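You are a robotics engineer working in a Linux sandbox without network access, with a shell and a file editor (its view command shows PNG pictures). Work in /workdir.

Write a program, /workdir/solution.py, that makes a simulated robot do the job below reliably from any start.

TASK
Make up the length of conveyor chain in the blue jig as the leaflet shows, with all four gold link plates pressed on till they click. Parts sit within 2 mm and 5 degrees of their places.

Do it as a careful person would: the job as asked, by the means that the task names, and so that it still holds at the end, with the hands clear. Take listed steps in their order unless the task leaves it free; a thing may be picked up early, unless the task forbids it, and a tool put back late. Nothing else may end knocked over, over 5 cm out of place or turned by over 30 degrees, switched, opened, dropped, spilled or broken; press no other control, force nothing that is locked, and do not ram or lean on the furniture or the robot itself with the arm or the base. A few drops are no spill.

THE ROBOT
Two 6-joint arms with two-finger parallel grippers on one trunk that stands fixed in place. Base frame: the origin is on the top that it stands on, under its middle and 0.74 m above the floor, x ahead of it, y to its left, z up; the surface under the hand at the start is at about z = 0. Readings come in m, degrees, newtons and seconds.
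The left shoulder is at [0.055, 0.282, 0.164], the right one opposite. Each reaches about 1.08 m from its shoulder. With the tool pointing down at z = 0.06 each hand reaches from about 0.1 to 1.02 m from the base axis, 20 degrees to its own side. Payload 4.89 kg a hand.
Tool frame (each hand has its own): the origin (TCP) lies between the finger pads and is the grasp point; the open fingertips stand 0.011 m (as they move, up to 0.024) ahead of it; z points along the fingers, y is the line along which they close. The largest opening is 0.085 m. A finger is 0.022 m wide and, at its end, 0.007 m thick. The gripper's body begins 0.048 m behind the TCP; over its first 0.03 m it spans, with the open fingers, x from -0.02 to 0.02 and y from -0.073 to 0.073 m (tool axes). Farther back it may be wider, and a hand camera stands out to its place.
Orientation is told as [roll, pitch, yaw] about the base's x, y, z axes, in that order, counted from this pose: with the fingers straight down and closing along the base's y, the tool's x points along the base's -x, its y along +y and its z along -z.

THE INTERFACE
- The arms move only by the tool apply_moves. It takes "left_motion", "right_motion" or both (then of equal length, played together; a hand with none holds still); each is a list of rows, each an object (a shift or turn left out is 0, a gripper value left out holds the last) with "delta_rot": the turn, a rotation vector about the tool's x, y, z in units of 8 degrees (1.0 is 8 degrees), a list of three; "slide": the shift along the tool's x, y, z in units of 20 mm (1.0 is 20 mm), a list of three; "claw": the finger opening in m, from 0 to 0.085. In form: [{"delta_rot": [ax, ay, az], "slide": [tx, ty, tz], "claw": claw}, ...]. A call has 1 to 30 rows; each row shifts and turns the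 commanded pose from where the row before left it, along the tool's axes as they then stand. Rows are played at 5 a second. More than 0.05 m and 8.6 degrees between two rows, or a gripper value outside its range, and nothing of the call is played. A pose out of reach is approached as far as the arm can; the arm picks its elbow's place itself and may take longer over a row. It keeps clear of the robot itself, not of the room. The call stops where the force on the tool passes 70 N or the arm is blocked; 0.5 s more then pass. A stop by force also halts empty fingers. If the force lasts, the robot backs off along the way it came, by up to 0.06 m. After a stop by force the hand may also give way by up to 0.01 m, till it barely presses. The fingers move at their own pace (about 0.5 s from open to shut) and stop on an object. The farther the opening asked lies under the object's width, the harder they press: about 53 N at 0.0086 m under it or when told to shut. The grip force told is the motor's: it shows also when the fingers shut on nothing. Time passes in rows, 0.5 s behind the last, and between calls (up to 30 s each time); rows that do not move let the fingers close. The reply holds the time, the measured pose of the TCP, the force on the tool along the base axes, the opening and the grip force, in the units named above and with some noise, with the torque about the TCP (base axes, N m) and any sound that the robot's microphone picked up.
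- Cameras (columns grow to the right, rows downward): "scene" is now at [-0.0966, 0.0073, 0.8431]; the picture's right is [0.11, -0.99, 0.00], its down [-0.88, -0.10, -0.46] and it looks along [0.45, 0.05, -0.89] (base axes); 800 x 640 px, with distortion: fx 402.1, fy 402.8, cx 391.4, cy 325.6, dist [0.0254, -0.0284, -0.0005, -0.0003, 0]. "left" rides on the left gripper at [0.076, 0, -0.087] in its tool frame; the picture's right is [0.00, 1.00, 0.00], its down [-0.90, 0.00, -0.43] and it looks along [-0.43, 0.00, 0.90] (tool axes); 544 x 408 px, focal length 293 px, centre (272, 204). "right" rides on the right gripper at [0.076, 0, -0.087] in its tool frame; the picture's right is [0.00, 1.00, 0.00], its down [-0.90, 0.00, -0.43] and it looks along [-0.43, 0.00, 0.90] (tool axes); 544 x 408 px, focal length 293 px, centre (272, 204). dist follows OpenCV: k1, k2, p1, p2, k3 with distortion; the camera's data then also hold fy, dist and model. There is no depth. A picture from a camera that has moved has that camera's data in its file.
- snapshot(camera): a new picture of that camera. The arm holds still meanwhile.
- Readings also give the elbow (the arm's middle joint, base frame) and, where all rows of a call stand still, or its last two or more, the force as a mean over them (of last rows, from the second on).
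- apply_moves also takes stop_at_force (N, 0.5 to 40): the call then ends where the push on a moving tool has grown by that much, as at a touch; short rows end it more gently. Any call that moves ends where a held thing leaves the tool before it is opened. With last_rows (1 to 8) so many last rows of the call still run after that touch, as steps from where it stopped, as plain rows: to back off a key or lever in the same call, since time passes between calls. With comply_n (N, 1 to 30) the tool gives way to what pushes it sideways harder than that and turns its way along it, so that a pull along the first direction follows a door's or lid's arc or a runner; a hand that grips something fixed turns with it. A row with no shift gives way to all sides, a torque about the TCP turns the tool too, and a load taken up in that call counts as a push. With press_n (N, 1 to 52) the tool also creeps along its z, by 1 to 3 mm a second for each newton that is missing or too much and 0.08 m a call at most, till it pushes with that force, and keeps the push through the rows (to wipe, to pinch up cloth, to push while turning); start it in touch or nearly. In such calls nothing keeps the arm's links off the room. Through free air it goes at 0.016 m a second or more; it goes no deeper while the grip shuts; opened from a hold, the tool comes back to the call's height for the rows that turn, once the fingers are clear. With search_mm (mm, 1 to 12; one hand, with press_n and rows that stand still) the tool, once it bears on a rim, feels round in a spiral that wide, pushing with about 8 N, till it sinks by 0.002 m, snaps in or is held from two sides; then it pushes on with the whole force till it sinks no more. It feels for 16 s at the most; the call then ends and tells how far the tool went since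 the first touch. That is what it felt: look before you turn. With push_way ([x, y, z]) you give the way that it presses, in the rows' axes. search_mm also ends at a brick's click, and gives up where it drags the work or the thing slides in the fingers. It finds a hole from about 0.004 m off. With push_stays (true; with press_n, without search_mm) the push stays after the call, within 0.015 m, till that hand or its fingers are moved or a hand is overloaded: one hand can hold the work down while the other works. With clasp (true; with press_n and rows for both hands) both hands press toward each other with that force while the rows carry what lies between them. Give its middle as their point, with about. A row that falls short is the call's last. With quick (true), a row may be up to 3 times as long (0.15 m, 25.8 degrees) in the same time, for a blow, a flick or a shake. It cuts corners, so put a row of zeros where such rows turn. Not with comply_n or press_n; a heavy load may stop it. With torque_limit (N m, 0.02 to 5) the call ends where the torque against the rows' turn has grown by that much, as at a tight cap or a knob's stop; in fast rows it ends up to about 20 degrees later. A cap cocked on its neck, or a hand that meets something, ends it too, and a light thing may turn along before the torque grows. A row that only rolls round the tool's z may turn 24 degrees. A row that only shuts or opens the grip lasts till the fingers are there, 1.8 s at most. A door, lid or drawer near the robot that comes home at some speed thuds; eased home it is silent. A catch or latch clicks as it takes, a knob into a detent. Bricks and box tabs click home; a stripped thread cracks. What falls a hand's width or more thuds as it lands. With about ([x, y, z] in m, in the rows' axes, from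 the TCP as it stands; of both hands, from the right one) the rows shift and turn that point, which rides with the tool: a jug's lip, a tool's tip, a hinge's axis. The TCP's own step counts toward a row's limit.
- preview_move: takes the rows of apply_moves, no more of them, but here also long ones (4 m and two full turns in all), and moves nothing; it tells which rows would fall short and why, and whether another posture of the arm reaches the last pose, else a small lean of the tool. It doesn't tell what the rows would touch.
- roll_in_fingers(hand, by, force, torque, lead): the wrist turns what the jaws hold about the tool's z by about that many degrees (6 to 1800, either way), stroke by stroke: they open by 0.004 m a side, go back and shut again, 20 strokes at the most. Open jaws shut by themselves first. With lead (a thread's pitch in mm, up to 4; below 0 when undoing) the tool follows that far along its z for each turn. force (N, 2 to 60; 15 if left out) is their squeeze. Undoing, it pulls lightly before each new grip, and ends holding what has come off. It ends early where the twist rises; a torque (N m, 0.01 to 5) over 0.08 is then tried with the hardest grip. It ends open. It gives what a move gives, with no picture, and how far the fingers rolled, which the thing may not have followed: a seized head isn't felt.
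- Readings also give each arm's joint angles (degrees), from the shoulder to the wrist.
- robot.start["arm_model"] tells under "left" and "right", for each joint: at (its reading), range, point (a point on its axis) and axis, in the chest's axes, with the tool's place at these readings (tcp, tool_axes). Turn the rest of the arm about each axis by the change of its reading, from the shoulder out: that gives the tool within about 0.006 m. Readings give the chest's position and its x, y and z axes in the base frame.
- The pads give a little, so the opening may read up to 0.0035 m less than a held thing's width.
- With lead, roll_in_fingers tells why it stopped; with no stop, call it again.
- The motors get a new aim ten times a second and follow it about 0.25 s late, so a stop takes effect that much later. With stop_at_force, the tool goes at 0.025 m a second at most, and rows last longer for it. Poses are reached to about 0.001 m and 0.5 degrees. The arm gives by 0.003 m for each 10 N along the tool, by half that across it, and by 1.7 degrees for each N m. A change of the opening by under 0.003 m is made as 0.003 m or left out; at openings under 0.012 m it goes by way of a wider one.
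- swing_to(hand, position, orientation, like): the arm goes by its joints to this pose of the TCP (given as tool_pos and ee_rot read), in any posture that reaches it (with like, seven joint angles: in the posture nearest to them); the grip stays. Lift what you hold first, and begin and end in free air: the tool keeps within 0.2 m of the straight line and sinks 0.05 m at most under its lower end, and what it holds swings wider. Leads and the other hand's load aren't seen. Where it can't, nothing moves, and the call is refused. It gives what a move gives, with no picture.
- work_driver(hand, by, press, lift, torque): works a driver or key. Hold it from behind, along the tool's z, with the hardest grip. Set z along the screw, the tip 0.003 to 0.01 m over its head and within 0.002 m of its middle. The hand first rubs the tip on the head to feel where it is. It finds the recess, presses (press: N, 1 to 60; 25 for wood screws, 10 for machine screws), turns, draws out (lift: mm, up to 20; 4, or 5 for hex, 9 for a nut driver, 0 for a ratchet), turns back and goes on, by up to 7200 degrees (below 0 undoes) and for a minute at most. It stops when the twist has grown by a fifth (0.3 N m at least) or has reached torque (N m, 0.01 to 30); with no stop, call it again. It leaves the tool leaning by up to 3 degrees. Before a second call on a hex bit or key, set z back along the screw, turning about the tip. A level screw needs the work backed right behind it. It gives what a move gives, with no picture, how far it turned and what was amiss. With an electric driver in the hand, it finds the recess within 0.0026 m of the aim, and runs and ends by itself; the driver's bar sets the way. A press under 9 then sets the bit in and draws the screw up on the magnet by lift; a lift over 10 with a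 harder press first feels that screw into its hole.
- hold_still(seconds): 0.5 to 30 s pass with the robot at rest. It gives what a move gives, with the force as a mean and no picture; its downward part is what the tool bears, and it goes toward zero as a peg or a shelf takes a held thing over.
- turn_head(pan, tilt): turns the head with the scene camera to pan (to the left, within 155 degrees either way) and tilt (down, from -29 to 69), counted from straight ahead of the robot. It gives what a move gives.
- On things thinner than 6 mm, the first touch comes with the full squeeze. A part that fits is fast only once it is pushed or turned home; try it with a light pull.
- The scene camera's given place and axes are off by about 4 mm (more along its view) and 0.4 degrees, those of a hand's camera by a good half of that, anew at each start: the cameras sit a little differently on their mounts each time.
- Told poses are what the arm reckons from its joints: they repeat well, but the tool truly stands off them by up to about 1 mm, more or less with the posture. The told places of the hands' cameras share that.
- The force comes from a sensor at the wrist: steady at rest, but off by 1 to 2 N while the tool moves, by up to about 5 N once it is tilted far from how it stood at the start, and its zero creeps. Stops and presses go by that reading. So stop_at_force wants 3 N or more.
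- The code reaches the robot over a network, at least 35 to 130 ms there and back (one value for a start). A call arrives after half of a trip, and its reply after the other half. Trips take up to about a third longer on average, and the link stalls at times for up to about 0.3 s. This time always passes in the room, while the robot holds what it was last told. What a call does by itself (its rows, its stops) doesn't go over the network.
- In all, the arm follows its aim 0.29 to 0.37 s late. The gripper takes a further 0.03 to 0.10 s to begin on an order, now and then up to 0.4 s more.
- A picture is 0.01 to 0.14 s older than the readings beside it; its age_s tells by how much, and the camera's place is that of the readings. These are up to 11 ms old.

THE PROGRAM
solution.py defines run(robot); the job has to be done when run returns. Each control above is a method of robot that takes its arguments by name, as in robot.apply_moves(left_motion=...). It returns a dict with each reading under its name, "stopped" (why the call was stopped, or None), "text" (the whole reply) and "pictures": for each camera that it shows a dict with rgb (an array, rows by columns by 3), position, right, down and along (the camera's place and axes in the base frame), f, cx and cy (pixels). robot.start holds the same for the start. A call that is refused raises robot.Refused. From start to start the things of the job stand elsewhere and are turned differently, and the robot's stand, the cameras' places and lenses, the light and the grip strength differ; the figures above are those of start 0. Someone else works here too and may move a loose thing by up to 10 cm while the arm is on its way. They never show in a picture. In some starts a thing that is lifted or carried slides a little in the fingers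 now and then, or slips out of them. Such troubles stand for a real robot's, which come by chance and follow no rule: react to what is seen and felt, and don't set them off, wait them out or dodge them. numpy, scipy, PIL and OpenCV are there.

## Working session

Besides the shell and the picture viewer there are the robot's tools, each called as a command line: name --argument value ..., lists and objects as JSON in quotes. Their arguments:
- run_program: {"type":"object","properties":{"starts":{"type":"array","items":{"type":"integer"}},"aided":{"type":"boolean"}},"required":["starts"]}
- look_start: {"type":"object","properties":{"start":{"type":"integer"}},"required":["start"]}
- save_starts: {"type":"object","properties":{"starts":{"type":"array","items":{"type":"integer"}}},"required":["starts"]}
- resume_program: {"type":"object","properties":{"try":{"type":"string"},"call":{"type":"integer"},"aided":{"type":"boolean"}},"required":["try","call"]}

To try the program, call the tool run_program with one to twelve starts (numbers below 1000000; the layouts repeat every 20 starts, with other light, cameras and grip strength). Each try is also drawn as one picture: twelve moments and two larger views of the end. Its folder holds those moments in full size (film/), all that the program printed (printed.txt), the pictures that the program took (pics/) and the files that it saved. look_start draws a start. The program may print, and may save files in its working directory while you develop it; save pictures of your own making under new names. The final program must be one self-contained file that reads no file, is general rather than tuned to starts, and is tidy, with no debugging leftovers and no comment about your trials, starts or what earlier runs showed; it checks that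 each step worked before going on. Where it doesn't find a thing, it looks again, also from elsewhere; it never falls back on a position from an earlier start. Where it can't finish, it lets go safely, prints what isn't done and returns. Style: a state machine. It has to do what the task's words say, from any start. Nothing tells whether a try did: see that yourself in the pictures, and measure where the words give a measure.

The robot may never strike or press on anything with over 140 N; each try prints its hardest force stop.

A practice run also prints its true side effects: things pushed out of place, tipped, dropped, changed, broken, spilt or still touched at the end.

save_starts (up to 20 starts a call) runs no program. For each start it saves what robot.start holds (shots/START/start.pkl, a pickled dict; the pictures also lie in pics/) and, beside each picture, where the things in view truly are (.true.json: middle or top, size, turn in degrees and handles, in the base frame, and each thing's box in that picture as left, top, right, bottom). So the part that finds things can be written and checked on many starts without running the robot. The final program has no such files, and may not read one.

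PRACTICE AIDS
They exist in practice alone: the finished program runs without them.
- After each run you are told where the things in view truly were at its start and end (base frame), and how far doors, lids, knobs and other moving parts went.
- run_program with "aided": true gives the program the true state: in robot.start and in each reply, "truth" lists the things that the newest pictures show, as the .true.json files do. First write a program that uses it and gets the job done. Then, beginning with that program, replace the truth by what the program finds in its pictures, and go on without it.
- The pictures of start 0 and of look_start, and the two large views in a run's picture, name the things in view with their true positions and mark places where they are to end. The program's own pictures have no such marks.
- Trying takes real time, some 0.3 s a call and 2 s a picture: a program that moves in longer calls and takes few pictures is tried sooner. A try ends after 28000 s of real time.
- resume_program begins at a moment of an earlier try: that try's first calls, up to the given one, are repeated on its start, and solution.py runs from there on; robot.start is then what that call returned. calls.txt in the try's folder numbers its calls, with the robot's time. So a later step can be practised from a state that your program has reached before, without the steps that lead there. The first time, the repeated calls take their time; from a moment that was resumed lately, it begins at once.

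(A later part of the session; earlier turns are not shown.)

```bash
cd /workdir; ls; ls dev src runs; wc -l src/*.py; cat dev/build.sh dev/final.sh
```

```text
__pycache__
dev
pics
runs
shots
solution.py
src
start0
dev:
a.png
b.png
ba_jig.pkl
ba_jig.py
ba_parts.py
base.py
build.sh
c.png
core.py
dbg.py
dm.py
drop.sh
edge.py
ev.py
final.sh
final_v1.py
from.sh
geo.py
he.pkl
he.py
m0.png
m1.png
m2.png
m_d.py
m_depth.py
m_drop.py
m_from.py
m_near.py
m_p.py
m_probe.py
m_r.py
m_rest.py
m_see.py
m_survey.py
m_x.py
mont.py
near.sh
o1.txt
o2.txt
params.py
show.py
src_bak1
st.py
sub.py
t1.py
t10.py
t11.py
t12.py
t13.py
t14.py
t15.py
t16.py
t17.py
t18.py
t19.py
t2.py
t20.py
t21.py
t22.py
t23.py
t24.py
t25.py
t26.py
t27.py
t28.py
t29.py
t3.py
t30.py
t4.py
t5.py
t6.py
t7.py
t8.py
t9.py

runs:
002_start0
003_start20
004_start0
005_start1
005_start2
005_start3
005_start4
006_start0
007_start0
008_start1
008_start2
008_start3
008_start4
009_start4
010_start4
011_start1
011_start3
011_start4
012_start1
012_start3
012_start4
013_start4
014_start4
015_start4
016_start4
017_start10
017_start14
017_start4
018_start10
019_start10
020_start0
020_start5
021_start0
022_start0
023_start0
024_start14
025_start11
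025_start12
025_start6
025_start7
025_start8
025_start9
026_start13
026_start15
026_start16
026_start17
026_start18
026_start19
026_start21
026_start22
026_start23
026_start25
026_start40
027_start1
027_start11
027_start15
027_start6
028_start6
029_start6
030_start1
030_start15
031_start1
032_start1
033_start1
034_start13
034_start5
034_start9
035_start9
036_start13
036_start2
036_start7
037_start100
037_start101
037_start102
037_start103
037_start104
037_start105
038_start103
038_start104
039_start13
039_start2
039_start7
040_start13
041_start106
041_start107
041_start108
041_start109
041_start110
041_start111
041_start112
041_start113
041_start114
041_start115
041_start116
041_start117
042_start1
042_start14
042_start5
042_start9

src:
10_geometry.py
20_vision.py
30_scene.py
40_arm.py
45_cell.py
50_grips.py
60_measure.py
65_plans.py
70_job.py
  277 src/10_geometry.py
  228 src/20_vision.py
  155 src/30_scene.py
  245 src/40_arm.py
  111 src/45_cell.py
  117 src/50_grips.py
  172 src/60_measure.py
  154 src/65_plans.py
  442 src/70_job.py
 1901 total
#!/bin/bash
# usage: build.sh [extra files...]
cd /workdir; cat $(ls src/*.py | sort) "$@" > solution.py; python -m py_compile solution.py && wc -l solution.py
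#!/bin/bash
cd /workdir; cat $(ls src/*.py | sort) | grep -v '# DBG$' | cat -s > /tmp/one.py
python - <<'P'
import re
text = "".join(open(f).read() for f in sorted(__import__("glob").glob("/workdir/src/*.py")))
text = "".join(l for l in text.splitlines(True) if not l.rstrip().endswith("# DBG"))
text = re.sub(r"\n+(# -{20,} )", r"\n\n\n\1", text)
open("/workdir/solution.py", "w").write(text)
P
python -m py_compile solution.py && wc -l solution.py
```

```bash
cd /workdir; cat src/10_geometry.py src/20_vision.py
```

```text
"""Make up a length of conveyor chain in the blue jig, as the leaflet shows.

Order of work: carrier links into pockets 1 and 3, pin links into pockets 2 and 4, five roller
links over the pins, then four link plates, each pressed on till it clicks.

The scene camera finds things roughly. The hand cameras, calibrated on the jig, measure them by
fitting edge models: where a part lies, how it sits in the fingers, and whether it is home.
Lengths are in metres and angles in degrees. Poses are 4 x 4 matrices in the base frame.
"""
import re
from dataclasses import dataclass, field, replace
from functools import cache, cached_property
from itertools import chain, islice, product

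import cv2
import numpy as np
from scipy.optimize import least_squares
from scipy.spatial.transform import Rotation

MM = 1e-3
PITCH = 31.75 * MM
JIG_TOP = 12 * MM
PLATE_THICK = 4 * MM
PIN_HEIGHT = 40 * MM
ROLLER_HEIGHT = 28.55 * MM
REST_TOP = 14 * MM
THICKNESS = {"roller link": ROLLER_HEIGHT, "link plate": PLATE_THICK}


# ---------------------------------------------------------------------------------- poses

def frame(position=(0, 0, 0), rpy=(0, 0, 0)):
    pose = np.eye(4)
    pose[:3, :3] = Rotation.from_euler("xyz", rpy, degrees=True).as_matrix()
    pose[:3, 3] = position
    return pose


def twist(step):
    """Pose from a shift (mm) and a rotation vector (degrees)."""
    pose = np.eye(4)
    pose[:3, :3] = Rotation.from_rotvec(step[3:6], degrees=True).as_matrix()
    pose[:3, 3] = np.asarray(step[:3]) * MM
    return pose


def untwist(pose):
    return np.r_[pose[:3, 3] / MM, Rotation.from_matrix(pose[:3, :3]).as_rotvec(degrees=True)]


def inverse(pose):
    back = np.eye(4)
    back[:3, :3] = pose[:3, :3].T
    back[:3, 3] = -pose[:3, :3].T @ pose[:3, 3]
    return back


def carry(pose, points):
    return np.asarray(points) @ pose[:3, :3].T + pose[:3, 3]


def shifted(pose, dx=0.0, dy=0.0, dz=0.0):
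    return frame((dx, dy, dz)) @ pose


def at_height(pose, z):
    return shifted(pose, dz=z - pose[2, 3])


def yaw_of(pose):
    return np.degrees(np.arctan2(pose[1, 0], pose[0, 0]))


def tilt_of(pose):
    return np.degrees(np.arccos(np.clip(pose[2, 2], -1, 1)))


def alike(pose, other, distance, angle):
    gap = untwist(inverse(other) @ pose)
    return np.linalg.norm(gap[:3]) * MM < distance and np.linalg.norm(gap[3:]) < angle


def near(point, other, distance):
    return np.linalg.norm(np.subtract(point, other)) < distance


def unit(vectors):
    return vectors / np.maximum(np.linalg.norm(vectors, axis=-1, keepdims=True), 1e-12)


FINGERS_DOWN = frame(rpy=(0, 180, 0))
HALF_TURN = frame(rpy=(0, 0, 180))


def tool_pose(position, yaw=0.0, pitch=0.0):
    return frame(position, (0, pitch, yaw)) @ FINGERS_DOWN


# ---------------------------------------------------------------------------------- shapes

def circle(x, y, radius, start=0, end=360):
    angles = np.radians(np.linspace(start, end, 33))
    return np.c_[x + radius * np.cos(angles), y + radius * np.sin(angles)]


def rectangle(x0, x1, y0, y1):
    return np.array([(x0, y0), (x1, y0), (x1, y1), (x0, y1), (x0, y0)], float)


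def link_outline(fork=False):
    """Outline of a chain plate (mm): x runs through both pins, a carrier's fork points to +y."""
    lobe = circle(15.875, 0, 12.5, -116, 116)
    waist = [(8.6, 10.55), (6.5, 10.07)]
    prong = [(10, 11.05), (10, 22), (24, 40.1), (24, 58.1), (19, 58.1), (0, 39.3)]
    half = np.vstack([np.array(waist[::-1]) * (1, -1), lobe, prong if fork else waist])
    return np.vstack([half, half[::-1] * (-1, 1), half[:1]])


def trace(outline, z, spacing=2.0):
    """Evenly spaced points and their tangents along a polyline at the height z (all mm)."""
    outline = np.asarray(outline, float)
    run = np.r_[0, np.cumsum(np.linalg.norm(np.diff(outline, axis=0), axis=1))]
    count = max(2, round(run[-1] / spacing))
    stops = (np.arange(count) + 0.5) * run[-1] / count

    def along(s):
        return np.c_[np.interp(s, run, outline[:, 0]), np.interp(s, run, outline[:, 1]),
                     np.full(count, float(z))]

    return np.hstack([along(stops) * MM, unit(along(stops + 0.4) - along(stops - 0.4))])


class Prism:
    """An outline drawn up from z0 to z1 (mm), for telling what it hides."""
    CELLS = 5

    def __init__(self, outline, z0, z1):
        self.low = np.r_[outline.min(0), z0 + 0.1]
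        self.high = np.r_[outline.max(0), z1 - 0.1]
        corners = np.round((outline - self.low[:2]) * self.CELLS).astype(np.int32) + 2
        inside = np.zeros(corners.max(0)[::-1] + 3, np.uint8)
        cv2.fillPoly(inside, [corners], 1)
        self.inside = cv2.erode(inside, np.ones((3, 3), np.uint8)) > 0

    def covers(self, spots):
        cells = np.round((spots[..., :2] - self.low[:2]) * self.CELLS).astype(int) + 2
        cells = np.clip(cells, 0, np.array(self.inside.shape[::-1]) - 1)
        return self.inside[cells[..., 1], cells[..., 0]]

    def hides(self, points, eye):
        rays = eye - points
        rays[np.abs(rays) < 1e-9] = 1e-9
        a, b = (self.low - points) / rays, (self.high - points) / rays
        enter = np.maximum(np.minimum(a, b).max(1), 0.006)
        leave = np.minimum(np.maximum(a, b).min(1), 1.0)
        hidden = enter < leave
        steps = np.linspace(enter[hidden], leave[hidden], 10).T[..., None]
        hidden[hidden] = self.covers(points[hidden, None] + steps * rays[hidden, None]).any(1)
        return hidden


class Shape:
    """A rigid thing as sharp edges, upright rods (x, y, radius, z0, z1 in mm) and solid prisms."""

    def __init__(self, edges=(), rods=(), prisms=(), colour="steel"):
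        self.colour = colour
        self.sharp = np.vstack(edges) if edges else np.zeros((0, 6))
        self.rods = rods
        self.prisms = list(prisms) + [Prism(circle(x, y, r), z0, z1) for x, y, r, z0, z1 in rods]

    def edges(self, eye):
        """Points and tangents of the sharp edges and of the rods' flanks as seen from the eye."""
        found = [self.sharp]
        for x, y, radius, z0, z1 in self.rods:
            away = eye[:2] / MM - (x, y)
            if np.hypot(*away) < 0.25 * abs(eye[2] / MM - z1):
                continue
            z = np.arange(z0 + 3, z1 - 1, 3.0)
            spread = np.arccos(min(1.0, radius / np.hypot(*away)))
            for angle in np.arctan2(away[1], away[0]) + np.array([-spread, spread]):
                flank = np.tile([x + radius * np.cos(angle), y + radius * np.sin(angle)], (len(z), 1))
                found.append(np.c_[flank * MM, z * MM, np.tile([0, 0, 1], (len(z), 1))])
        found = np.vstack(found)
        return found[:, :3], found[:, 3:]

    def hides(self, points, eye):
        hidden = np.zeros(len(points), bool)
        for prism in self.prisms:
            hidden |= prism.hides(points / MM, eye / MM)
        return hidden

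    def heights(self, points):
        """The height of the shape's top straight over or under each point; far down where it has none."""
        return np.max([np.where(prism.covers(points / MM), prism.high[2] * MM, -1.0) for prism in self.prisms], axis=0)


class Group:
    """Several shapes, each with its pose, taken as one rigid thing."""
    colour = "mixed"

    def __init__(self, members):
        self.members = [(shape, pose, inverse(pose)) for shape, pose in members]

    def edges(self, eye):
        points, tangents = [], []
        for shape, pose, back in self.members:
            own_points, own_tangents = shape.edges(carry(back, eye))
            points.append(carry(pose, own_points))
            tangents.append(own_tangents @ pose[:3, :3].T)
        return np.vstack(points), np.vstack(tangents)

    def hides(self, points, eye):
        return np.any([shape.hides(carry(back, points), carry(back, eye)) for shape, _, back in self.members], axis=0)

    def heights(self, points):
        return np.max([shape.heights(carry(back, points)) + pose[2, 3] for shape, pose, back in self.members], axis=0)


def pin_link_shape(fork, faces=(4,)):
    outline = link_outline(fork)
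    pins = (-15.875, 15.875)
    return Shape([trace(outline, z) for z in faces] + [trace(circle(x, 0, 3.8), 40, 1.5) for x in pins],
                 [(x, 0, 4.76, 4, 39.2) for x in pins], [Prism(outline, 0, 4)])


def roller_link_shape():
    outline, top = link_outline(), ROLLER_HEIGHT / MM
    holes = [trace(circle(x, 0, 5.3), z, 1.5) for x in (-15.875, 15.875) for z in (0, top)]
    return Shape([trace(outline, z) for z in (0, 4.5, top - 4.5, top)] + holes,
                 [(x, 0, 9.5, 3.5, top - 4.5) for x in (-15.875, 15.875)],
                 [Prism(outline, 0, 4.5), Prism(outline, top - 4.5, top)], "black")


def link_plate_shape(faces=(4,)):
    outline = link_outline()
    holes = [trace(circle(x, 0, 5.17), z, 1.5) for x in (-15.875, 15.875) for z in faces]
    return Shape([trace(outline, z) for z in faces] + holes, (), [Prism(outline, 0, 4)], "gold")


def jig_shape():
    """The jig's frame lies on the table under the chain's middle; x runs along the chain, from
    pocket 1 to pocket 4, and y points to the side where the forks stick out."""
    base = rectangle(-185, 185, -40, 68)
    rails = [rectangle(-155.4, 155.4, -19.1, -13.5)]
    rails += [rectangle(a, b, 13.5, 19.1) for a, b in ((-155.4, -106.5), (-84, 20.5), (43, 155.4))]
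    edges = [trace(base, 11.1, 6)]
    edges += [trace([(a[0], y), (b[0], y)], 18.9, 6)
              for (a, b, *_), y in zip(rails, (-19.1, 19.1, 19.1, 19.1))]
    for side in (-1, 1):
        edges += [trace(circle(side * 174, y, 5), 12.3) for y in (-29, 57)]
        edges += [trace(circle(side * 142.875, 0, 11.1), 16, 3), trace(circle(side * 142.875, 0, 3.8), 52.1)]
        edges += [trace([(x, -10), (x, 10)], 15.5) for x in np.arange(-2, 3) * 63.5 + side * 2.93]
    posts = [Prism(circle(x, 0, 5.2), 16, 51) for x in (-142.875, 142.875)]
    return Shape(edges, (), [Prism(base, 0, 11.5), *posts, *(Prism(rail, 12, 18.6) for rail in rails)], "mixed")


def fingertip_reach(opening):
    """How far the fingertips stand ahead of the TCP; they swing on an arc as they close."""
    return np.interp(opening, (0, 0.015, 0.03, 0.04, 0.05, 0.06, 0.07, 0.085),
                     (0.024, 0.0243, 0.0235, 0.0224, 0.0208, 0.0187, 0.016, 0.0109))


def finger_shape(opening):
    """What the gripper hides from its own camera, in the tool frame."""
    half, tip = opening / 2 / MM - 0.7, fingertip_reach(opening) / MM + 0.7
    boxes = [(12.2, half, half + 10, tip - 40, tip), (10, half, half + 18, tip - 45, tip - 4),
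             (18, half, 80, tip - 70, tip - 33), (21, min(half, 10), 80, -90, -45)]
    return Shape(prisms=[Prism(rectangle(-x, x, side * y0, side * y1), z0, z1)
                         for x, y0, y1, z0, z1 in boxes for side in (-1, 1)])


SHAPES = {"carrier link": pin_link_shape(True), "pin link": pin_link_shape(False),
          "roller link": roller_link_shape(), "link plate": link_plate_shape()}
TUMBLED_SHAPES = {"carrier link": pin_link_shape(True, (0, 4)), "pin link": pin_link_shape(False, (0, 4)),
                  "roller link": roller_link_shape(), "link plate": link_plate_shape((0, 4))}
JIG = jig_shape()


# ---------------------------------------------------------------------------------- vision

GAMMA = 2.2
NUDGE = 0.01
LAYER = 6 * MM
INNER = 0.3


def as_shown(light):
    return 255 * np.maximum(light, 0) ** (1 / GAMMA)


@dataclass
class Fit:
    pose: np.ndarray
    score: float
    count: int


class View:
    """One picture with its camera; `screens` lists (shape, pose) of things that block the sight."""

    def __init__(self, picture, screens=()):
        u, _, vt = np.linalg.svd(np.array([picture[k] for k in ("right", "down", "along")]).T)
        self.pose = frame(picture["position"])
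        self.pose[:3, :3] = u @ vt
        self.tool = None
        self.focal = np.array([picture["f"], picture.get("fy", picture["f"])])
        self.centre = np.array([picture["cx"], picture["cy"]]) - 0.5
        self.dist = np.array(picture.get("dist", np.zeros(5)), float)
        self.screens = list(screens)
        self.light = cv2.GaussianBlur((picture["rgb"].astype(np.float32) / 255) ** GAMMA, (0, 0), 0.7)
        self.image = as_shown(self.light)
        self.size = np.array(self.image.shape[1::-1])
        grain = np.median(np.linalg.norm(np.diff(self.image, axis=1), axis=2))
        self.faint = 1.5 + 2.0 * grain

    @property
    def eye(self):
        return self.pose[:3, 3]

    def project(self, points):
        local = carry(inverse(self.pose), points)
        depth = np.maximum(local[..., 2], 0.01)
        x, y = local[..., 0] / depth, local[..., 1] / depth
        k1, k2, p1, p2, k3 = self.dist
        r = np.minimum(x * x + y * y, 2.2)
        gain = 1 + r * (k1 + r * (k2 + r * k3))
        bent = np.stack([x * gain + 2 * p1 * x * y + p2 * (r + 2 * x * x),
                         y * gain + 2 * p2 * x * y + p1 * (r + 2 * y * y)], -1)
        return bent * self.focal + self.centre

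    def dropped(self, points, z):
        """Where the sight lines through the points meet the level z."""
        rays = points - self.eye
        return self.eye + rays * ((z - self.eye[2]) / np.minimum(rays[..., 2:], -1e-6))

    def sample(self, pixels):
        pixels = pixels.astype(np.float32)
        return cv2.remap(self.light, pixels[..., 0], pixels[..., 1], cv2.INTER_CUBIC,
                         borderMode=cv2.BORDER_REPLICATE)

    def shows(self, points, screens=()):
        pixels = self.project(points)
        seen = ((pixels > 3) & (pixels < self.size - 4)).all(1)
        for shape, pose in [*screens, *self.screens]:
            back = inverse(pose)
            seen[seen] = ~shape.hides(carry(back, points[seen]), carry(back, self.eye))
        return seen

    def outline(self, shape, pose):
        """The shape's edges that this camera can see: points and tangents in the shape's frame."""
        points, tangents = shape.edges(carry(inverse(pose), self.eye))
        seen = self.shows(carry(pose, points), [(shape, pose)])
        return points[seen], tangents[seen]

    def edges_near(self, pose, points, tangents, reach):
        """For each edge point: its pixel, its normal, and the offset and strength of the colour
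        step that is found along that normal."""
        pixels = self.project(carry(pose, points))
        normals = unit(self.project(carry(pose, points + 0.1 * MM * tangents)) - pixels)[:, ::-1] * (1, -1)
        offsets = np.arange(-reach - 1, reach + 1.01, 0.25)
        profile = self.sample(pixels[:, None] + normals[:, None] * offsets[:, None])
        step = np.linalg.norm(profile[:, 4:] - profile[:, :-4], axis=2)
        before, here, after = step[:, :-2], step[:, 1:-1], step[:, 2:]
        offsets = offsets[3:-3]
        shown = as_shown(profile)
        peaks = np.linalg.norm(shown[:, 5:-1] - shown[:, 1:-5], axis=2) * ((here > before) & (here >= after))
        merit = np.minimum(peaks, 3 * self.faint) * (1 + 0.002 * peaks) * np.exp(-(offsets / reach) ** 2)
        best = np.arange(len(points)), merit.argmax(1)
        bend = np.minimum(before[best] - 2 * here[best] + after[best], -1e-9)
        fine = 0.125 * np.clip((before[best] - after[best]) / bend, -1, 1)
        return pixels, normals, offsets[best[1]] + fine, peaks[best]

    def support(self, pose, points, tangents):
        """How well the picture bears out each of these edge points, from 0 to 1."""
        _, _, offsets, strength = self.edges_near(pose, points, tangents, 1.5)
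        return np.clip(strength / self.faint - 0.7, 0, 1) * np.exp(-(offsets / 0.9) ** 2)

    def judge(self, shape, pose):
        """The share of the shape's visible edges that the picture bears out. Within the silhouette of
        a black thing, edges hardly show and count for little."""
        points, tangents = self.outline(shape, pose)
        if len(points) < 20:
            return Fit(pose, 0.0, len(points))
        weights = np.ones(len(points))
        if shape.colour == "black":
            eye = carry(inverse(pose), self.eye)
            behind, aside = points + 0.06 * unit(points - eye), 1.2 * MM * unit(np.cross(tangents, points - eye))
            weights[shape.hides(behind + aside, eye) & shape.hides(behind - aside, eye)] = INNER
        return Fit(pose, float(np.average(self.support(pose, points, tangents), weights=weights)), len(points))

    def pulls(self, shape, pose, nudged, reach):
        """How far each visible edge point lies off the picture's edge, how much that is to be
        trusted, and how fast it moves toward it as the pose is nudged."""
        points, tangents = self.outline(shape, pose)
        if len(points) < 20:
            return np.zeros(0), np.zeros(0), np.zeros((0, 6))
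        pixels, normals, offsets, strength = self.edges_near(pose, points, tangents, reach)
        slopes = [((self.project(carry(other, points)) - pixels) * normals).sum(1) / NUDGE for other in nudged]
        return offsets, np.clip(strength / self.faint - 0.7, 0, 1), np.stack(slopes, 1)

    def fit(self, shape, guess, slack, about=None, reaches=(5, 3, 2, 1.5), also=()):
        """Pull the shape onto the edges of this picture, and of the views in `also`. `slack` is how
        far the pose may be expected to differ from the guess, in mm and degrees along and about the
        axes of the frame `about`, which are the base's axes at the guess unless given."""
        about = frame(guess[:3, 3]) if about is None else about
        local = inverse(about) @ guess
        views, step, slack = [self, *also], np.zeros(6), np.asarray(slack, float)
        for reach in reaches:
            pose, *nudged = (about @ twist(step + nudge) @ local for nudge in NUDGE * np.eye(7, 6, -1))
            offsets, trust, slopes = map(np.concatenate, zip(*(view.pulls(shape, pose, nudged, reach) for view in views)))
            change = np.zeros(6)
            for scale in reach * np.array([1.0, 0.6, 0.4, 0.3, 0.25]):
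                weight = trust / (1 + ((offsets - slopes @ change) / scale) ** 2) ** 2
                change = np.linalg.solve(slopes.T @ (slopes * weight[:, None]) + np.diag(slack ** -2),
                                         slopes.T @ (weight * offsets) - step / slack ** 2)
            step += change
        return min((view.judge(shape, about @ twist(step) @ local) for view in views), key=lambda fit: fit.score)

    @cached_property
    def colours(self):
        """For each colour of part, where the picture may show it: gold is yellower than wood ever is."""
        (_, green, blue), value = cv2.split(self.image + 6), self.image.max(2)
        return {"gold": grown(opened(green > 1.73 * blue, 3), 5),
                "black": grown(value < 0.65 * np.percentile(value, 70), 5)}

    def off_colour(self, shape, pose):
        """Whether much of the shape's outline lies where the picture has another colour."""
        points = carry(pose, shape.sharp[:, :3])
        columns, rows = self.project(points[self.shows(points)]).round().astype(int).T
        return shape.colour in self.colours and self.colours[shape.colour][rows, columns].sum() < 0.6 * len(rows)

    @cached_property
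    def known_edges(self):
        """The screens' visible edges: points and tangents in the base frame."""
        return self.outline(Group(self.screens), np.eye(4))

    def sees_through(self, shape, pose):
        """Whether the picture shows known edges that the shape would hide at this pose."""
        (points, tangents), back = self.known_edges, inverse(pose)
        hidden = shape.hides(carry(back, points), carry(back, self.eye))
        return hidden.any() and self.support(np.eye(4), points[hidden], tangents[hidden]).sum() > 0.35 * hidden.sum() + 8

    @cached_property
    def fresh_edges(self):
        """The picture's edges, but for those of the screens, as complex numbers of twice their angle."""
        gy, gx = np.gradient(self.image, axis=(0, 1))
        edges = ((gx + 1j * gy) ** 2).sum(2)
        edges *= np.tanh(np.sqrt(np.abs(edges)) / (1.7 * self.faint)) ** 2 / np.maximum(np.abs(edges), 1e-6)
        points, tangents = self.known_edges
        strokes = np.stack([self.project(points + reach * tangents) for reach in (-2 * MM, 2 * MM)], 1)
        known = cv2.polylines(np.zeros(edges.shape, np.uint8), strokes.round().astype(np.int32), False, 1, 3)
        return (np.dstack([edges.real, edges.imag]) * (known == 0)[..., None]).astype(np.float32)

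    def matcher(self, shape, middle, reach, cell):
        """A function that tells how well a pose matches as it slides over the table by up to `reach`
        cells. The picture's edges are laid flat at several levels, and each point is matched at its own."""
        span = int(np.linalg.norm(shape.sharp[:, :3], axis=1).max() * 2 / cell) + 8
        x, y = np.meshgrid(*(centre + np.arange(-reach - span, reach + span + 1) * cell for centre in middle[:2]))
        edges = self.fresh_edges * np.atleast_3d(np.float32(0.25 + 0.75 * self.colours.get(shape.colour, 1)))
        edges = cv2.GaussianBlur(edges, (0, 0), 0.8 * cell * self.focal[0] / np.linalg.norm(middle - self.eye))

        @cache
        def windows(level):
            pixels = self.project(np.dstack([x, y, np.full_like(x, level)])).astype(np.float32)
            flat = cv2.remap(edges, pixels, None, cv2.INTER_LINEAR).view(np.complex64)[..., 0]
            return np.lib.stride_tricks.sliding_window_view(flat, (2 * reach + 1,) * 2)

        def match(pose):
            eye = carry(inverse(pose), self.eye)
            points, tangents = (part[::round(cell / MM)] for part in shape.edges(eye))
            seen = ~shape.hides(points, eye)
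            spots, ahead = carry(pose, points[seen]), carry(pose, points[seen] + MM * tangents[seen])
            weights = -(unit(self.project(ahead) - self.project(spots)) @ (1, -1j)).astype(np.complex64) ** 2
            levels = np.round(spots[:, 2] / LAYER) * LAYER
            cells = np.round((self.dropped(spots, levels[:, None]) - middle)[:, :2] / cell).astype(int) + span
            columns, rows = np.clip(cells, 0, 2 * span).T
            return sum(np.tensordot(weights[at], windows(level)[rows[at], columns[at]], 1).real
                       for level in np.unique(levels) for at in [levels == level]) / (len(spots) + 10 * MM / cell)

        return match


def distinct(poses, distance, angle, keep):
    """The first so many of the poses that are not alike."""
    kept = []
    for pose in poses:
        if len(kept) == keep:
            break
        if not any(alike(pose, other, distance, angle) for other in kept):
            kept.append(pose)
    return kept


def sweep(views, shape, guesses, radius, keep, cell=MM):
    """Slide each guess over the table by up to `radius`; return the poses that match the views best."""
    reach, found = int(radius / cell), []
    matchers = [view.matcher(shape, guesses[0][:3, 3], reach, cell) for view in views]
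    for guess in guesses:
        match = sum(matcher(guess) for matcher in matchers)
        for _ in range(2):
            _, value, _, (column, row) = cv2.minMaxLoc(match)
            found.append((value, shifted(guess, (column - reach) * cell, (row - reach) * cell)))
            cv2.circle(match, (column, row), round(6 * MM / cell), -1.0, -1)
    found.sort(key=lambda item: -item[0])
    return distinct((pose for _, pose in found), 4 * cell, 12 * cell / MM, keep)
```

```bash
cd /workdir; cat src/30_scene.py src/40_arm.py
```

```text
# ---------------------------------------------------------------------------------- survey

def disc(diameter):
    return cv2.getStructuringElement(cv2.MORPH_ELLIPSE, (diameter, diameter))


def opened(mask, diameter):
    return cv2.morphologyEx(mask.astype(np.uint8), cv2.MORPH_OPEN, disc(diameter)) > 0


def closed(mask, diameter):
    return cv2.morphologyEx(mask.astype(np.uint8), cv2.MORPH_CLOSE, disc(diameter)) > 0


def grown(mask, diameter):
    return cv2.dilate(mask.astype(np.uint8), disc(diameter)) > 0


def patches(mask, least):
    """The mask's connected patches of at least so many cells, largest first."""
    _, labels, stats, _ = cv2.connectedComponentsWithStats(mask.astype(np.uint8))
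    areas = stats[1:, cv2.CC_STAT_AREA]
    return [labels == label + 1 for label in np.argsort(-areas) if areas[label] >= least]


def hull_of(mask):
    hull = np.zeros(mask.shape, np.uint8)
    cv2.fillConvexPoly(hull, cv2.convexHull(cv2.findNonZero(mask.astype(np.uint8))), 1)
    return hull > 0


@dataclass(eq=False)
class Lead:
    """A spot on the table near which a part of about this kind seems to lie."""
    spot: np.ndarray
    kind: str
    doubt: float = 0.0
    radius: float = 0.035


class TableMap:
    """A picture laid flat on the table and sorted by colour, with the wood as the reference."""
    CELL = 2 * MM

    def __init__(self, view, robot_spheres):
        self.view = view
        x, y = np.meshgrid(np.arange(-0.1, 1.0, self.CELL), np.arange(-0.9, 0.9, self.CELL), indexing="ij")
        self.grid = np.stack([x, y, np.zeros_like(x)], -1)
        coarse = self.grid[::2, ::2]
        rays = unit(coarse - view.eye)
        seen = view.shows(coarse.reshape(-1, 3)).reshape(rays.shape[:2]) & (rays @ view.pose[:3, 2] > 0)
        for *centre, radius in robot_spheres:
            if not near(centre, view.eye, radius + 0.03):
                seen &= rays @ (centre - view.eye) < np.sqrt(np.sum((centre - view.eye) ** 2) - radius ** 2)
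        self.seen = np.kron(seen, np.ones((2, 2), bool))[:x.shape[0], :x.shape[1]]
        light = cv2.GaussianBlur(view.sample(view.project(self.grid)), (0, 0), 0.6)
        red, green, blue = np.log(as_shown(light) + 6).transpose(2, 0, 1)
        middle = self.seen & (x > 0.05) & (x < 0.55) & (np.abs(y) < 0.6)
        warmth, yellowness = red - blue, green - blue
        wood = np.percentile(warmth[middle], 65)
        self.warmth = warmth - wood
        self.wood = self.seen & (np.abs(self.warmth) < 0.2)
        self.yellowness = yellowness - np.median(yellowness[middle & self.wood])
        share = cv2.blur(self.wood.astype(np.float32), (61, 61))
        near_wood = (cv2.blur(green * self.wood, (61, 61)) + 0.02 * np.median(green[middle & self.wood])) / (share + 0.02)
        self.brightness = green - near_wood
        self.gold = self.seen & (self.yellowness > 0.25)
        self.dark = self.seen & (self.brightness < -0.5) & (self.warmth < -0.15) & ~self.gold
        self.steel = self.seen & (self.warmth < -0.3) & (self.brightness > -0.35)
        self.table = hull_of(patches(opened(self.wood, 9), 1)[0])

    def jig_guesses(self):
        """Poses, either way round, of each blue patch that is as large as the jig."""
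        blue = closed(self.table & self.seen & (self.warmth < -1.0), 9)
        for patch in patches(blue, 4000):
            (x, y), (a, b), angle = cv2.minAreaRect(self.grid[patch][:, :2].astype(np.float32) / MM)
            if 300 < max(a, b) < 440 and 80 < min(a, b) < 150:
                middle = self.view.dropped(np.array([x, y, 0]) * MM, JIG_TOP)
                for turn in (0, 180):
                    yield frame((*middle[:2], 0), (0, 0, angle + turn + 90 * (a < b))) @ frame((0, -0.014, 0))

    def leaflet_patch(self):
        pale = self.table & self.seen & (self.warmth < -0.3) & (self.brightness > 0.15)
        return next(iter(patches(opened(closed(opened(pale, 3), 5), 9), 3000)), None)

    def solids(self):
        """The wall behind the table and the leaflet, each as planes (outward normal, offset)."""
        found = [np.array([[-1, 0, 0, -self.grid[self.table][:, 0].max()]])]
        patch = self.leaflet_patch()
        if patch is not None:
            columns = np.flatnonzero(patch.any(0))
            foot = self.grid[patch.argmax(0)[columns], columns][:, :2]
            way = cv2.fitLine(foot[len(foot) // 4:-len(foot) // 4].astype(np.float32), cv2.DIST_L1, 0, 1e-4, 1e-4).ravel()
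            front = np.sign(way[1]) * np.array([-way[1], way[0]])
            along = foot[np.abs((foot - way[2:]) @ front) < 0.015] @ way[:2]
            lean = unit(np.array([*front, 0.5]))
            found.append(np.array([[*lean, lean[:2] @ way[2:]], [0, 0, 1, 0.27],
                                   [*way[:2], 0, along.max() + 0.005], [*-way[:2], 0, 0.005 - along.min()]]))
        return found

    def leads(self, jig):
        """Where loose parts seem to lie, apart from the jig."""
        free = self.table & ~grown(~self.table, 9)
        flat = carry(inverse(jig), self.view.dropped(self.grid, JIG_TOP / 2)) / MM
        free &= (np.abs(flat[..., 0]) > 191) | (np.abs(flat[..., 1] - 14) > 60)
        leaflet = self.leaflet_patch()
        if leaflet is not None:
            free &= ~grown(hull_of(leaflet), 7)
        off_rest = free.copy()
        for patch in patches(opened(closed((self.dark | grown(self.gold, 7)) & free, 5), 25), 2000):
            box = cv2.boxPoints(cv2.minAreaRect(cv2.findNonZero(patch.astype(np.uint8))))
            off_rest &= ~grown(cv2.fillConvexPoly(np.zeros(patch.shape, np.uint8), box.round().astype(int), 1), 7)
        found = []
        for mask, kind, level, area in ((closed(self.gold & free, 5), "link plate", REST_TOP, 330),
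                                        (closed(opened(self.dark & off_rest, 2), 5), "roller link", 0.016, 500),
                                        (closed(opened(self.steel & off_rest, 3), 5), "pin link", 0.008, 750)):
            for patch in patches(opened(mask, 3), 70):
                spots = self.view.dropped(self.grid[patch], level)[:, :2].astype(np.float32)
                count = max(1, round(len(spots) / area))
                middles = cv2.kmeans(spots, count, None, (cv2.TERM_CRITERIA_MAX_ITER, 20, 0), 3, cv2.KMEANS_PP_CENTERS)[2]
                forked = kind == "pin link" and len(spots) / count > 540
                found += [Lead(spot.astype(float), "carrier link" if forked else kind, int(len(spots) < 0.4 * area))
                          for spot in middles]
        return found

    def newcomers(self, before, assembly, jig):
        """The spots where something has come to lie since the map `before`, but for the parts in their seats."""
        change = np.abs(self.brightness - before.brightness) + np.abs(self.warmth - before.warmth)
        fresh = (change > 0.4) & self.table & self.seen & before.seen & ~self.wood & ~grown(before.gold & ~self.gold, 7)
        seated, back = np.zeros_like(fresh), inverse(jig)
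        for shape, pose, _ in assembly.members[1:]:
            own = inverse(pose) @ back
            round_it = np.linalg.norm(self.grid - (jig @ pose)[:3, 3], axis=2) < 0.1
            seated[round_it] |= shape.hides(carry(own, self.grid[round_it]), carry(own, self.view.eye))
        return [self.view.dropped(self.grid[patch], 0.016)[:, :2].mean(0)
                for patch in patches(closed(opened(fresh & ~grown(seated, 7), 3), 9), 25)]

    def clutter(self, but):
        """Whatever lies on the table, but for the thing at the given spot, as spheres."""
        spots = self.grid[::5, ::5][(self.table & self.seen & opened(~self.wood, 3))[::5, ::5]]
        spots = spots[np.linalg.norm(spots[:, :2] - but, axis=1) > 0.06]
        return np.c_[spots[:, :2], np.tile([0.03, 0.018], (len(spots), 1))]

    @cached_property
    def free_spots(self):
        """A few spots well inside the table with bare wood all round, the roomiest first."""
        bare = self.table & closed(self.wood, 5)
        room = cv2.distanceTransform(bare.astype(np.uint8), cv2.DIST_L2, 3) * self.CELL
        room *= (self.grid[..., 0] > 0.15) & (self.grid[..., 0] < 0.55) & (np.abs(self.grid[..., 1]) < 0.5)
        spots = []
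        while room.max() > 0.06 and len(spots) < 8:
            spots.append(self.grid[np.unravel_index(room.argmax(), room.shape)][:2])
            room *= np.linalg.norm(self.grid[..., :2] - spots[-1], axis=2) > 0.12
        return spots

# ---------------------------------------------------------------------------------- arms

UPPER_ARM, FOREARM, WRIST, HAND, WRIST_OFFSET = 0.425, 0.392, 0.1, 0.242, 0.134
NEAREST_REACH = 0.255
ROLL_LIMIT = 170.0
AMPLE = 0.03
SHOULDER_BEADS = 23
AIM_STEP = np.array([1, 1, 1, 0.5, 0.5, 0.5])
UP = np.array([0.0, 0.0, 1.0])


def beads(a, b, radius, count):
    """A rod as a row of spheres (x, y, z, radius)."""
    return np.linspace((*a, radius), (*b, radius), count)


def gap_between(spheres, others):
    apart = np.linalg.norm(spheres[:, None, :3] - others[None, :, :3], axis=2)
    return (apart - spheres[:, None, 3] - others[None, :, 3]).min()


MAST = np.vstack([beads((0, 0, 0.01), (0, 0, 0.03), 0.053, 2), beads((0, 0, 0.1), (-0.18, 0, 0.7), 0.022, 24),
                  [(0, 0, 0.06, 0.042)], beads((-0.12, -0.013, 0.1), (0.06, -0.013, 0.1), 0.014, 13),
                  beads((-0.12, 0.013, 0.1), (0.06, 0.013, 0.1), 0.014, 13)])
FINGERS = np.vstack([beads((0, -0.025, -0.02), (0, 0.025, -0.02), 0.018, 3),
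                     beads((0, -0.018, 0.01), (0, 0.018, 0.01), 0.014, 3)])
GRIPPER = np.vstack([beads((0, 0, -0.245), (0, 0, -0.16), 0.043, 4), beads((0, 0, -0.14), (0, 0, -0.085), 0.039, 3),
                     beads((0, -0.05, -0.06), (0, 0.05, -0.06), 0.022, 7), [(-0.04, 0, -0.1, 0.02)],
                     beads((0.08, 0, -0.097), (0.05, 0, -0.11), 0.02, 2), FINGERS])


class Setback(Exception):
    """A step did not go as planned; the text says how."""


class Arm:
    """One arm: its kinematics with the elbow up, and the moves and pictures of its hand."""

    def __init__(self, robot, hand):
        self.robot, self.hand = robot, hand
        self.inward = -1 if hand == "left" else 1
        self.shoulder = np.add(robot.start["chest position"], robot.start["arm_model"][hand]["point"][0])
        self.reply = robot.start
        self.aim = self.pose
        self.mount = inverse(self.pose) @ View(robot.start["pictures"][hand]).pose
        self.jig = None
        self.pan = None
        self.clicked = False

    # readings

    @property
    def pose(self):
        return frame(self.reply[f"{self.hand}_tool_pos"], self.reply[f"{self.hand}_ee_rot"]) @ FINGERS_DOWN

    @property
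    def opening(self):
        return self.reply[f"{self.hand}_grip_width"]

    @property
    def squeeze(self):
        return self.reply[f"{self.hand}_gripper_force"]

    @property
    def force(self):
        return np.array(self.reply[f"{self.hand}_force"])

    def look(self, screens=()):
        """A picture from the hand's camera, placed by the tool's pose so that both share one error."""
        picture = self.robot.snapshot(camera=self.hand)["pictures"][self.hand]
        view = View(picture, [*screens, (finger_shape(self.opening), self.pose)])
        view.tool, view.pose = self.pose, self.pose @ self.mount
        view.picture = picture  # DBG
        return view

    # kinematics

    def heading(self, point):
        """The direction in which the arm points while its wrist is over this point."""
        dx, dy = point[:2] - self.shoulder[:2]
        offset = np.arcsin(min(1.0, WRIST_OFFSET / np.hypot(dx, dy)))
        return self.inward * ((np.degrees(self.inward * np.arctan2(dy, dx) - offset) + 200) % 360 - 200)

    def roll(self, pose):
        """The last joint's angle, signed so that it grows as the tool's yaw falls."""
        heading = np.radians(self.heading(carry(pose, (0, 0, -HAND))))
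        level = unit(np.cross(pose[:3, 2], (-np.sin(heading), np.cos(heading), 0)))
        return np.degrees(np.arctan2(level @ pose[:3, 1], -level @ pose[:3, 0]))

    def body(self, pose, check=True):
        """The whole arm as spheres, the gripper's last, or None where the pose is out of reach."""
        wrist = carry(pose, (0, 0, -HAND))
        heading = np.radians(self.heading(wrist))
        ahead = np.array([np.cos(heading), np.sin(heading), 0])
        left = np.cross(UP, ahead)
        inner = self.inward * left
        knuckle = wrist - WRIST * unit(np.cross(pose[:3, 2], left))
        out, rise = (knuckle - self.shoulder) @ ahead, knuckle[2] - self.shoulder[2]
        span = np.hypot(out, rise)
        if check and (near(wrist[:2], self.shoulder[:2], NEAREST_REACH) or not 0.125 < span < UPPER_ARM + FOREARM - 0.006):
            return None
        bend = (UPPER_ARM ** 2 + span ** 2 - FOREARM ** 2) / (2 * UPPER_ARM * span)
        lift = np.arctan2(rise, out) + np.arccos(min(bend, 1.0))
        elbow = self.shoulder + UPPER_ARM * (np.cos(lift) * ahead + np.sin(lift) * UP)
        forearm_end = knuckle - 0.127 * inner
        return np.vstack([
            [(*self.shoulder[:2], 0.0, 0.095), (*self.shoulder[:2], 0.04, 0.088)],
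            beads(self.shoulder - 0.1 * UP, self.shoulder + 0.02 * UP, 0.063, 4),
            beads(self.shoulder, self.shoulder + 0.155 * inner, 0.063, 5),
            beads(self.shoulder + 0.138 * inner, elbow + 0.138 * inner, 0.054, 12),
            beads(elbow + 0.155 * inner, elbow, 0.063, 5), beads(elbow, forearm_end, 0.045, 12),
            beads(forearm_end - 0.015 * inner, knuckle, 0.045, 5), beads(knuckle - 0.15 * (wrist - knuckle), wrist, 0.045, 4),
            np.c_[carry(pose, GRIPPER[:, :3]), GRIPPER[:, 3]]])

    def lowest(self, pose):
        """How low the arm comes at this pose, not counting its shoulder."""
        body = self.body(pose, check=False)[SHOULDER_BEADS:]
        return (body[:, 2] - body[:, 3]).min()

    def polar(self, pose):
        """A pose as the wrist's heading and distance, the tool's height, last joint angle and lean."""
        spot = carry(pose, (0, 0, -HAND))
        lean = Rotation.align_vectors([pose[:3, 2]], [-UP])[0]
        yaw = yaw_of(lean.as_matrix().T @ (pose @ FINGERS_DOWN)[:3, :3])
        heading = self.heading(spot)
        wrist_roll = self.roll(pose)
        roll = wrist_roll + (heading - yaw - wrist_roll + 180) % 360 - 180
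        out = np.sqrt(max(np.sum((spot - self.shoulder)[:2] ** 2) - WRIST_OFFSET ** 2, 0))
        return np.r_[heading, out, pose[2, 3], roll, lean.as_rotvec(degrees=True)]

    def from_polar(self, heading, out, z, roll, *lean):
        spot = carry(frame((*self.shoulder[:2], 0), (0, 0, heading)), (out, self.inward * WRIST_OFFSET, 0))
        return at_height(frame(spot) @ twist([0, 0, 0, *lean]) @ tool_pose((0, 0, -HAND), heading - roll), z)

    def parked(self, pan):
        """A resting pose with the arm swung outward by `pan` degrees."""
        return self.from_polar(-self.inward * pan, 0.45, 0.33, 0, 0, 0, 0)

    def course(self, start, goal, corners):
        """Poses, one row apart, on arcs about the shoulder through the corners (heading, distance,
        height); the last joint and the lean change evenly on the way."""
        first, last = self.polar(start), self.polar(goal)
        corners = np.array([first[:3], *corners, last[:3]])
        legs = np.diff(corners, axis=0)
        legs[:, 0] = np.radians(legs[:, 0]) * (np.maximum(corners[1:, 1], corners[:-1, 1]) + 0.03)
        run = np.r_[0, np.cumsum(np.linalg.norm(legs, axis=1) + 1e-9)]
        turn = abs(last[3] - first[3] - last[0] + first[0]) + 1.3 * np.linalg.norm(last[4:] - first[4:])
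        count = int(max(run[-1] / 0.042, turn / 7.5)) + 1
        return [self.from_polar(*(np.interp(share * run[-1], run, axis) for axis in corners.T),
                                *(first + share * (last - first))[3:])
                for share in np.arange(1, count) / count] + [goal]

    # moves

    def play(self, rows, **options):
        self.reply = self.robot.apply_moves(**{f"{self.hand}_motion": rows}, **options)
        self.clicked |= bool(re.search(r"heard: .*(snap|click)", self.reply["text"]))
        if self.reply["stopped"]:
            self.aim = self.pose
        if "heard" in self.reply["text"] or self.reply["stopped"] and "as was asked" not in self.reply["stopped"]:  # DBG
            print("  !", self.reply["time"], re.findall(r"heard: (.*)", self.reply["text"]), (self.reply["stopped"] or "")[:150], self.pose[:3, 3] / MM, self.opening)  # DBG
        return self.reply["stopped"]

    def rows_to(self, goal, pace):
        """Rows for a straight move from the aim to the goal, which becomes the new aim."""
        step = untwist(inverse(self.aim) @ goal)
        count = int(max(np.linalg.norm(step[:3]) * MM / pace, np.linalg.norm(step[3:]) / 8.3)) + 1
        self.aim = goal
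        return [{"slide": (twist(step * -i / count)[:3, :3] @ step[:3] / count / 20).tolist(),
                 "delta_rot": (step[3:] / count / 8).tolist()} for i in range(count)]

    def move(self, *goals, pace=0.048, claw=None, settle=1, **options):
        """Move straight from goal to goal. Returns why the move was stopped, or None."""
        aim = self.aim
        rows = [row for goal in goals for row in self.rows_to(goal, pace)] + [{} for _ in range(settle)]
        if claw is not None:
            rows[0]["claw"] = float(claw)
        try:
            for first in range(0, len(rows), 30):
                if self.play(rows[first:first + 30], **options):
                    return self.reply["stopped"]
        except self.robot.Refused as refusal:
            self.aim = self.pose if first else aim
            raise Setback(str(refusal)) from None
        return None

    def go(self, *goals, within=0.003, **options):
        """A move through free air, which has to arrive."""
        stopped = self.move(*goals, **options)
        for _ in range(3):
            miss = untwist(inverse(self.pose) @ goals[-1])
            distance, angle = np.linalg.norm(miss[:3]) * MM, np.linalg.norm(miss[3:])
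            if not stopped and distance < within and angle < 1:
                return
            self.aim = self.pose
            if stopped or distance > 0.025:
                break
            stopped = self.move(goals[-1])
        raise Setback(stopped or f"the {self.hand} arm fell short")

    def lower(self, goal, heights, pace=0.005, touch=5, way=UP):
        """Feel down to each of the heights over the goal in turn; returns whether it met something.
        The motors aim in steps of 1 mm and half a degree, so errors are taken out in such steps."""
        for height in heights:
            if self.move(shifted(goal, *height * way), pace=pace, stop_at_force=touch):
                if "left the tool" in self.reply["stopped"]:
                    raise Setback("it slipped out of the fingers")
                return True
            if "out of reach" in self.reply["text"]:
                self.aim = self.pose
                raise Setback(f"the {self.hand} arm cannot get down there")
            here = frame(self.aim[:3, 3])
            error = untwist(inverse(here) @ self.pose @ inverse(self.aim) @ here) / AIM_STEP
            self.aim = here @ twist(np.trunc(error + 0.38 * np.sign(error)) * AIM_STEP) @ inverse(here) @ self.aim
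        return False

    def sink(self, z, touch):
        """Feel straight down to the height z. Each touch makes the aim take up what the tool has
        given sideways, so that the next push follows the lead of a chamfer."""
        for _ in range(6):
            before = self.pose[2, 3]
            self.lower(at_height(self.aim, z), [0], pace=0.002, touch=touch)
            if self.pose[2, 3] < z + 0.003 or before - self.pose[2, 3] < 0.0007:
                break

    def search(self):
        """Feel round for the way in, straight down."""
        self.play([{}, {}], press_n=8, search_mm=2.5, push_way=(-self.pose[2, :3]).tolist())
        self.aim = self.pose

    def drag(self, shift):
        """Slide by this shift while pressing down lightly, and give way to whatever is hit."""
        rows = [{}, {}] + self.rows_to(shifted(self.aim, *shift), 0.003)
        self.play(rows, press_n=8, comply_n=15, push_way=(-self.pose[2, :3]).tolist())
        self.aim = self.pose

    def can_follow(self, poses):
        """Ask the robot whether the hand can pass through these poses."""
        steps = [untwist(inverse(a) @ b) for a, b in zip([self.aim, *poses], poses)]
        rows = [{"slide": (step[:3] / 20).tolist(), "delta_rot": (step[3:] / 8).tolist()} for step in steps]
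        return "fall short" not in self.robot.preview_move(**{f"{self.hand}_motion": rows})["text"]

    def grip(self, opening):
        self.play([{"claw": float(opening)}, {}])
```

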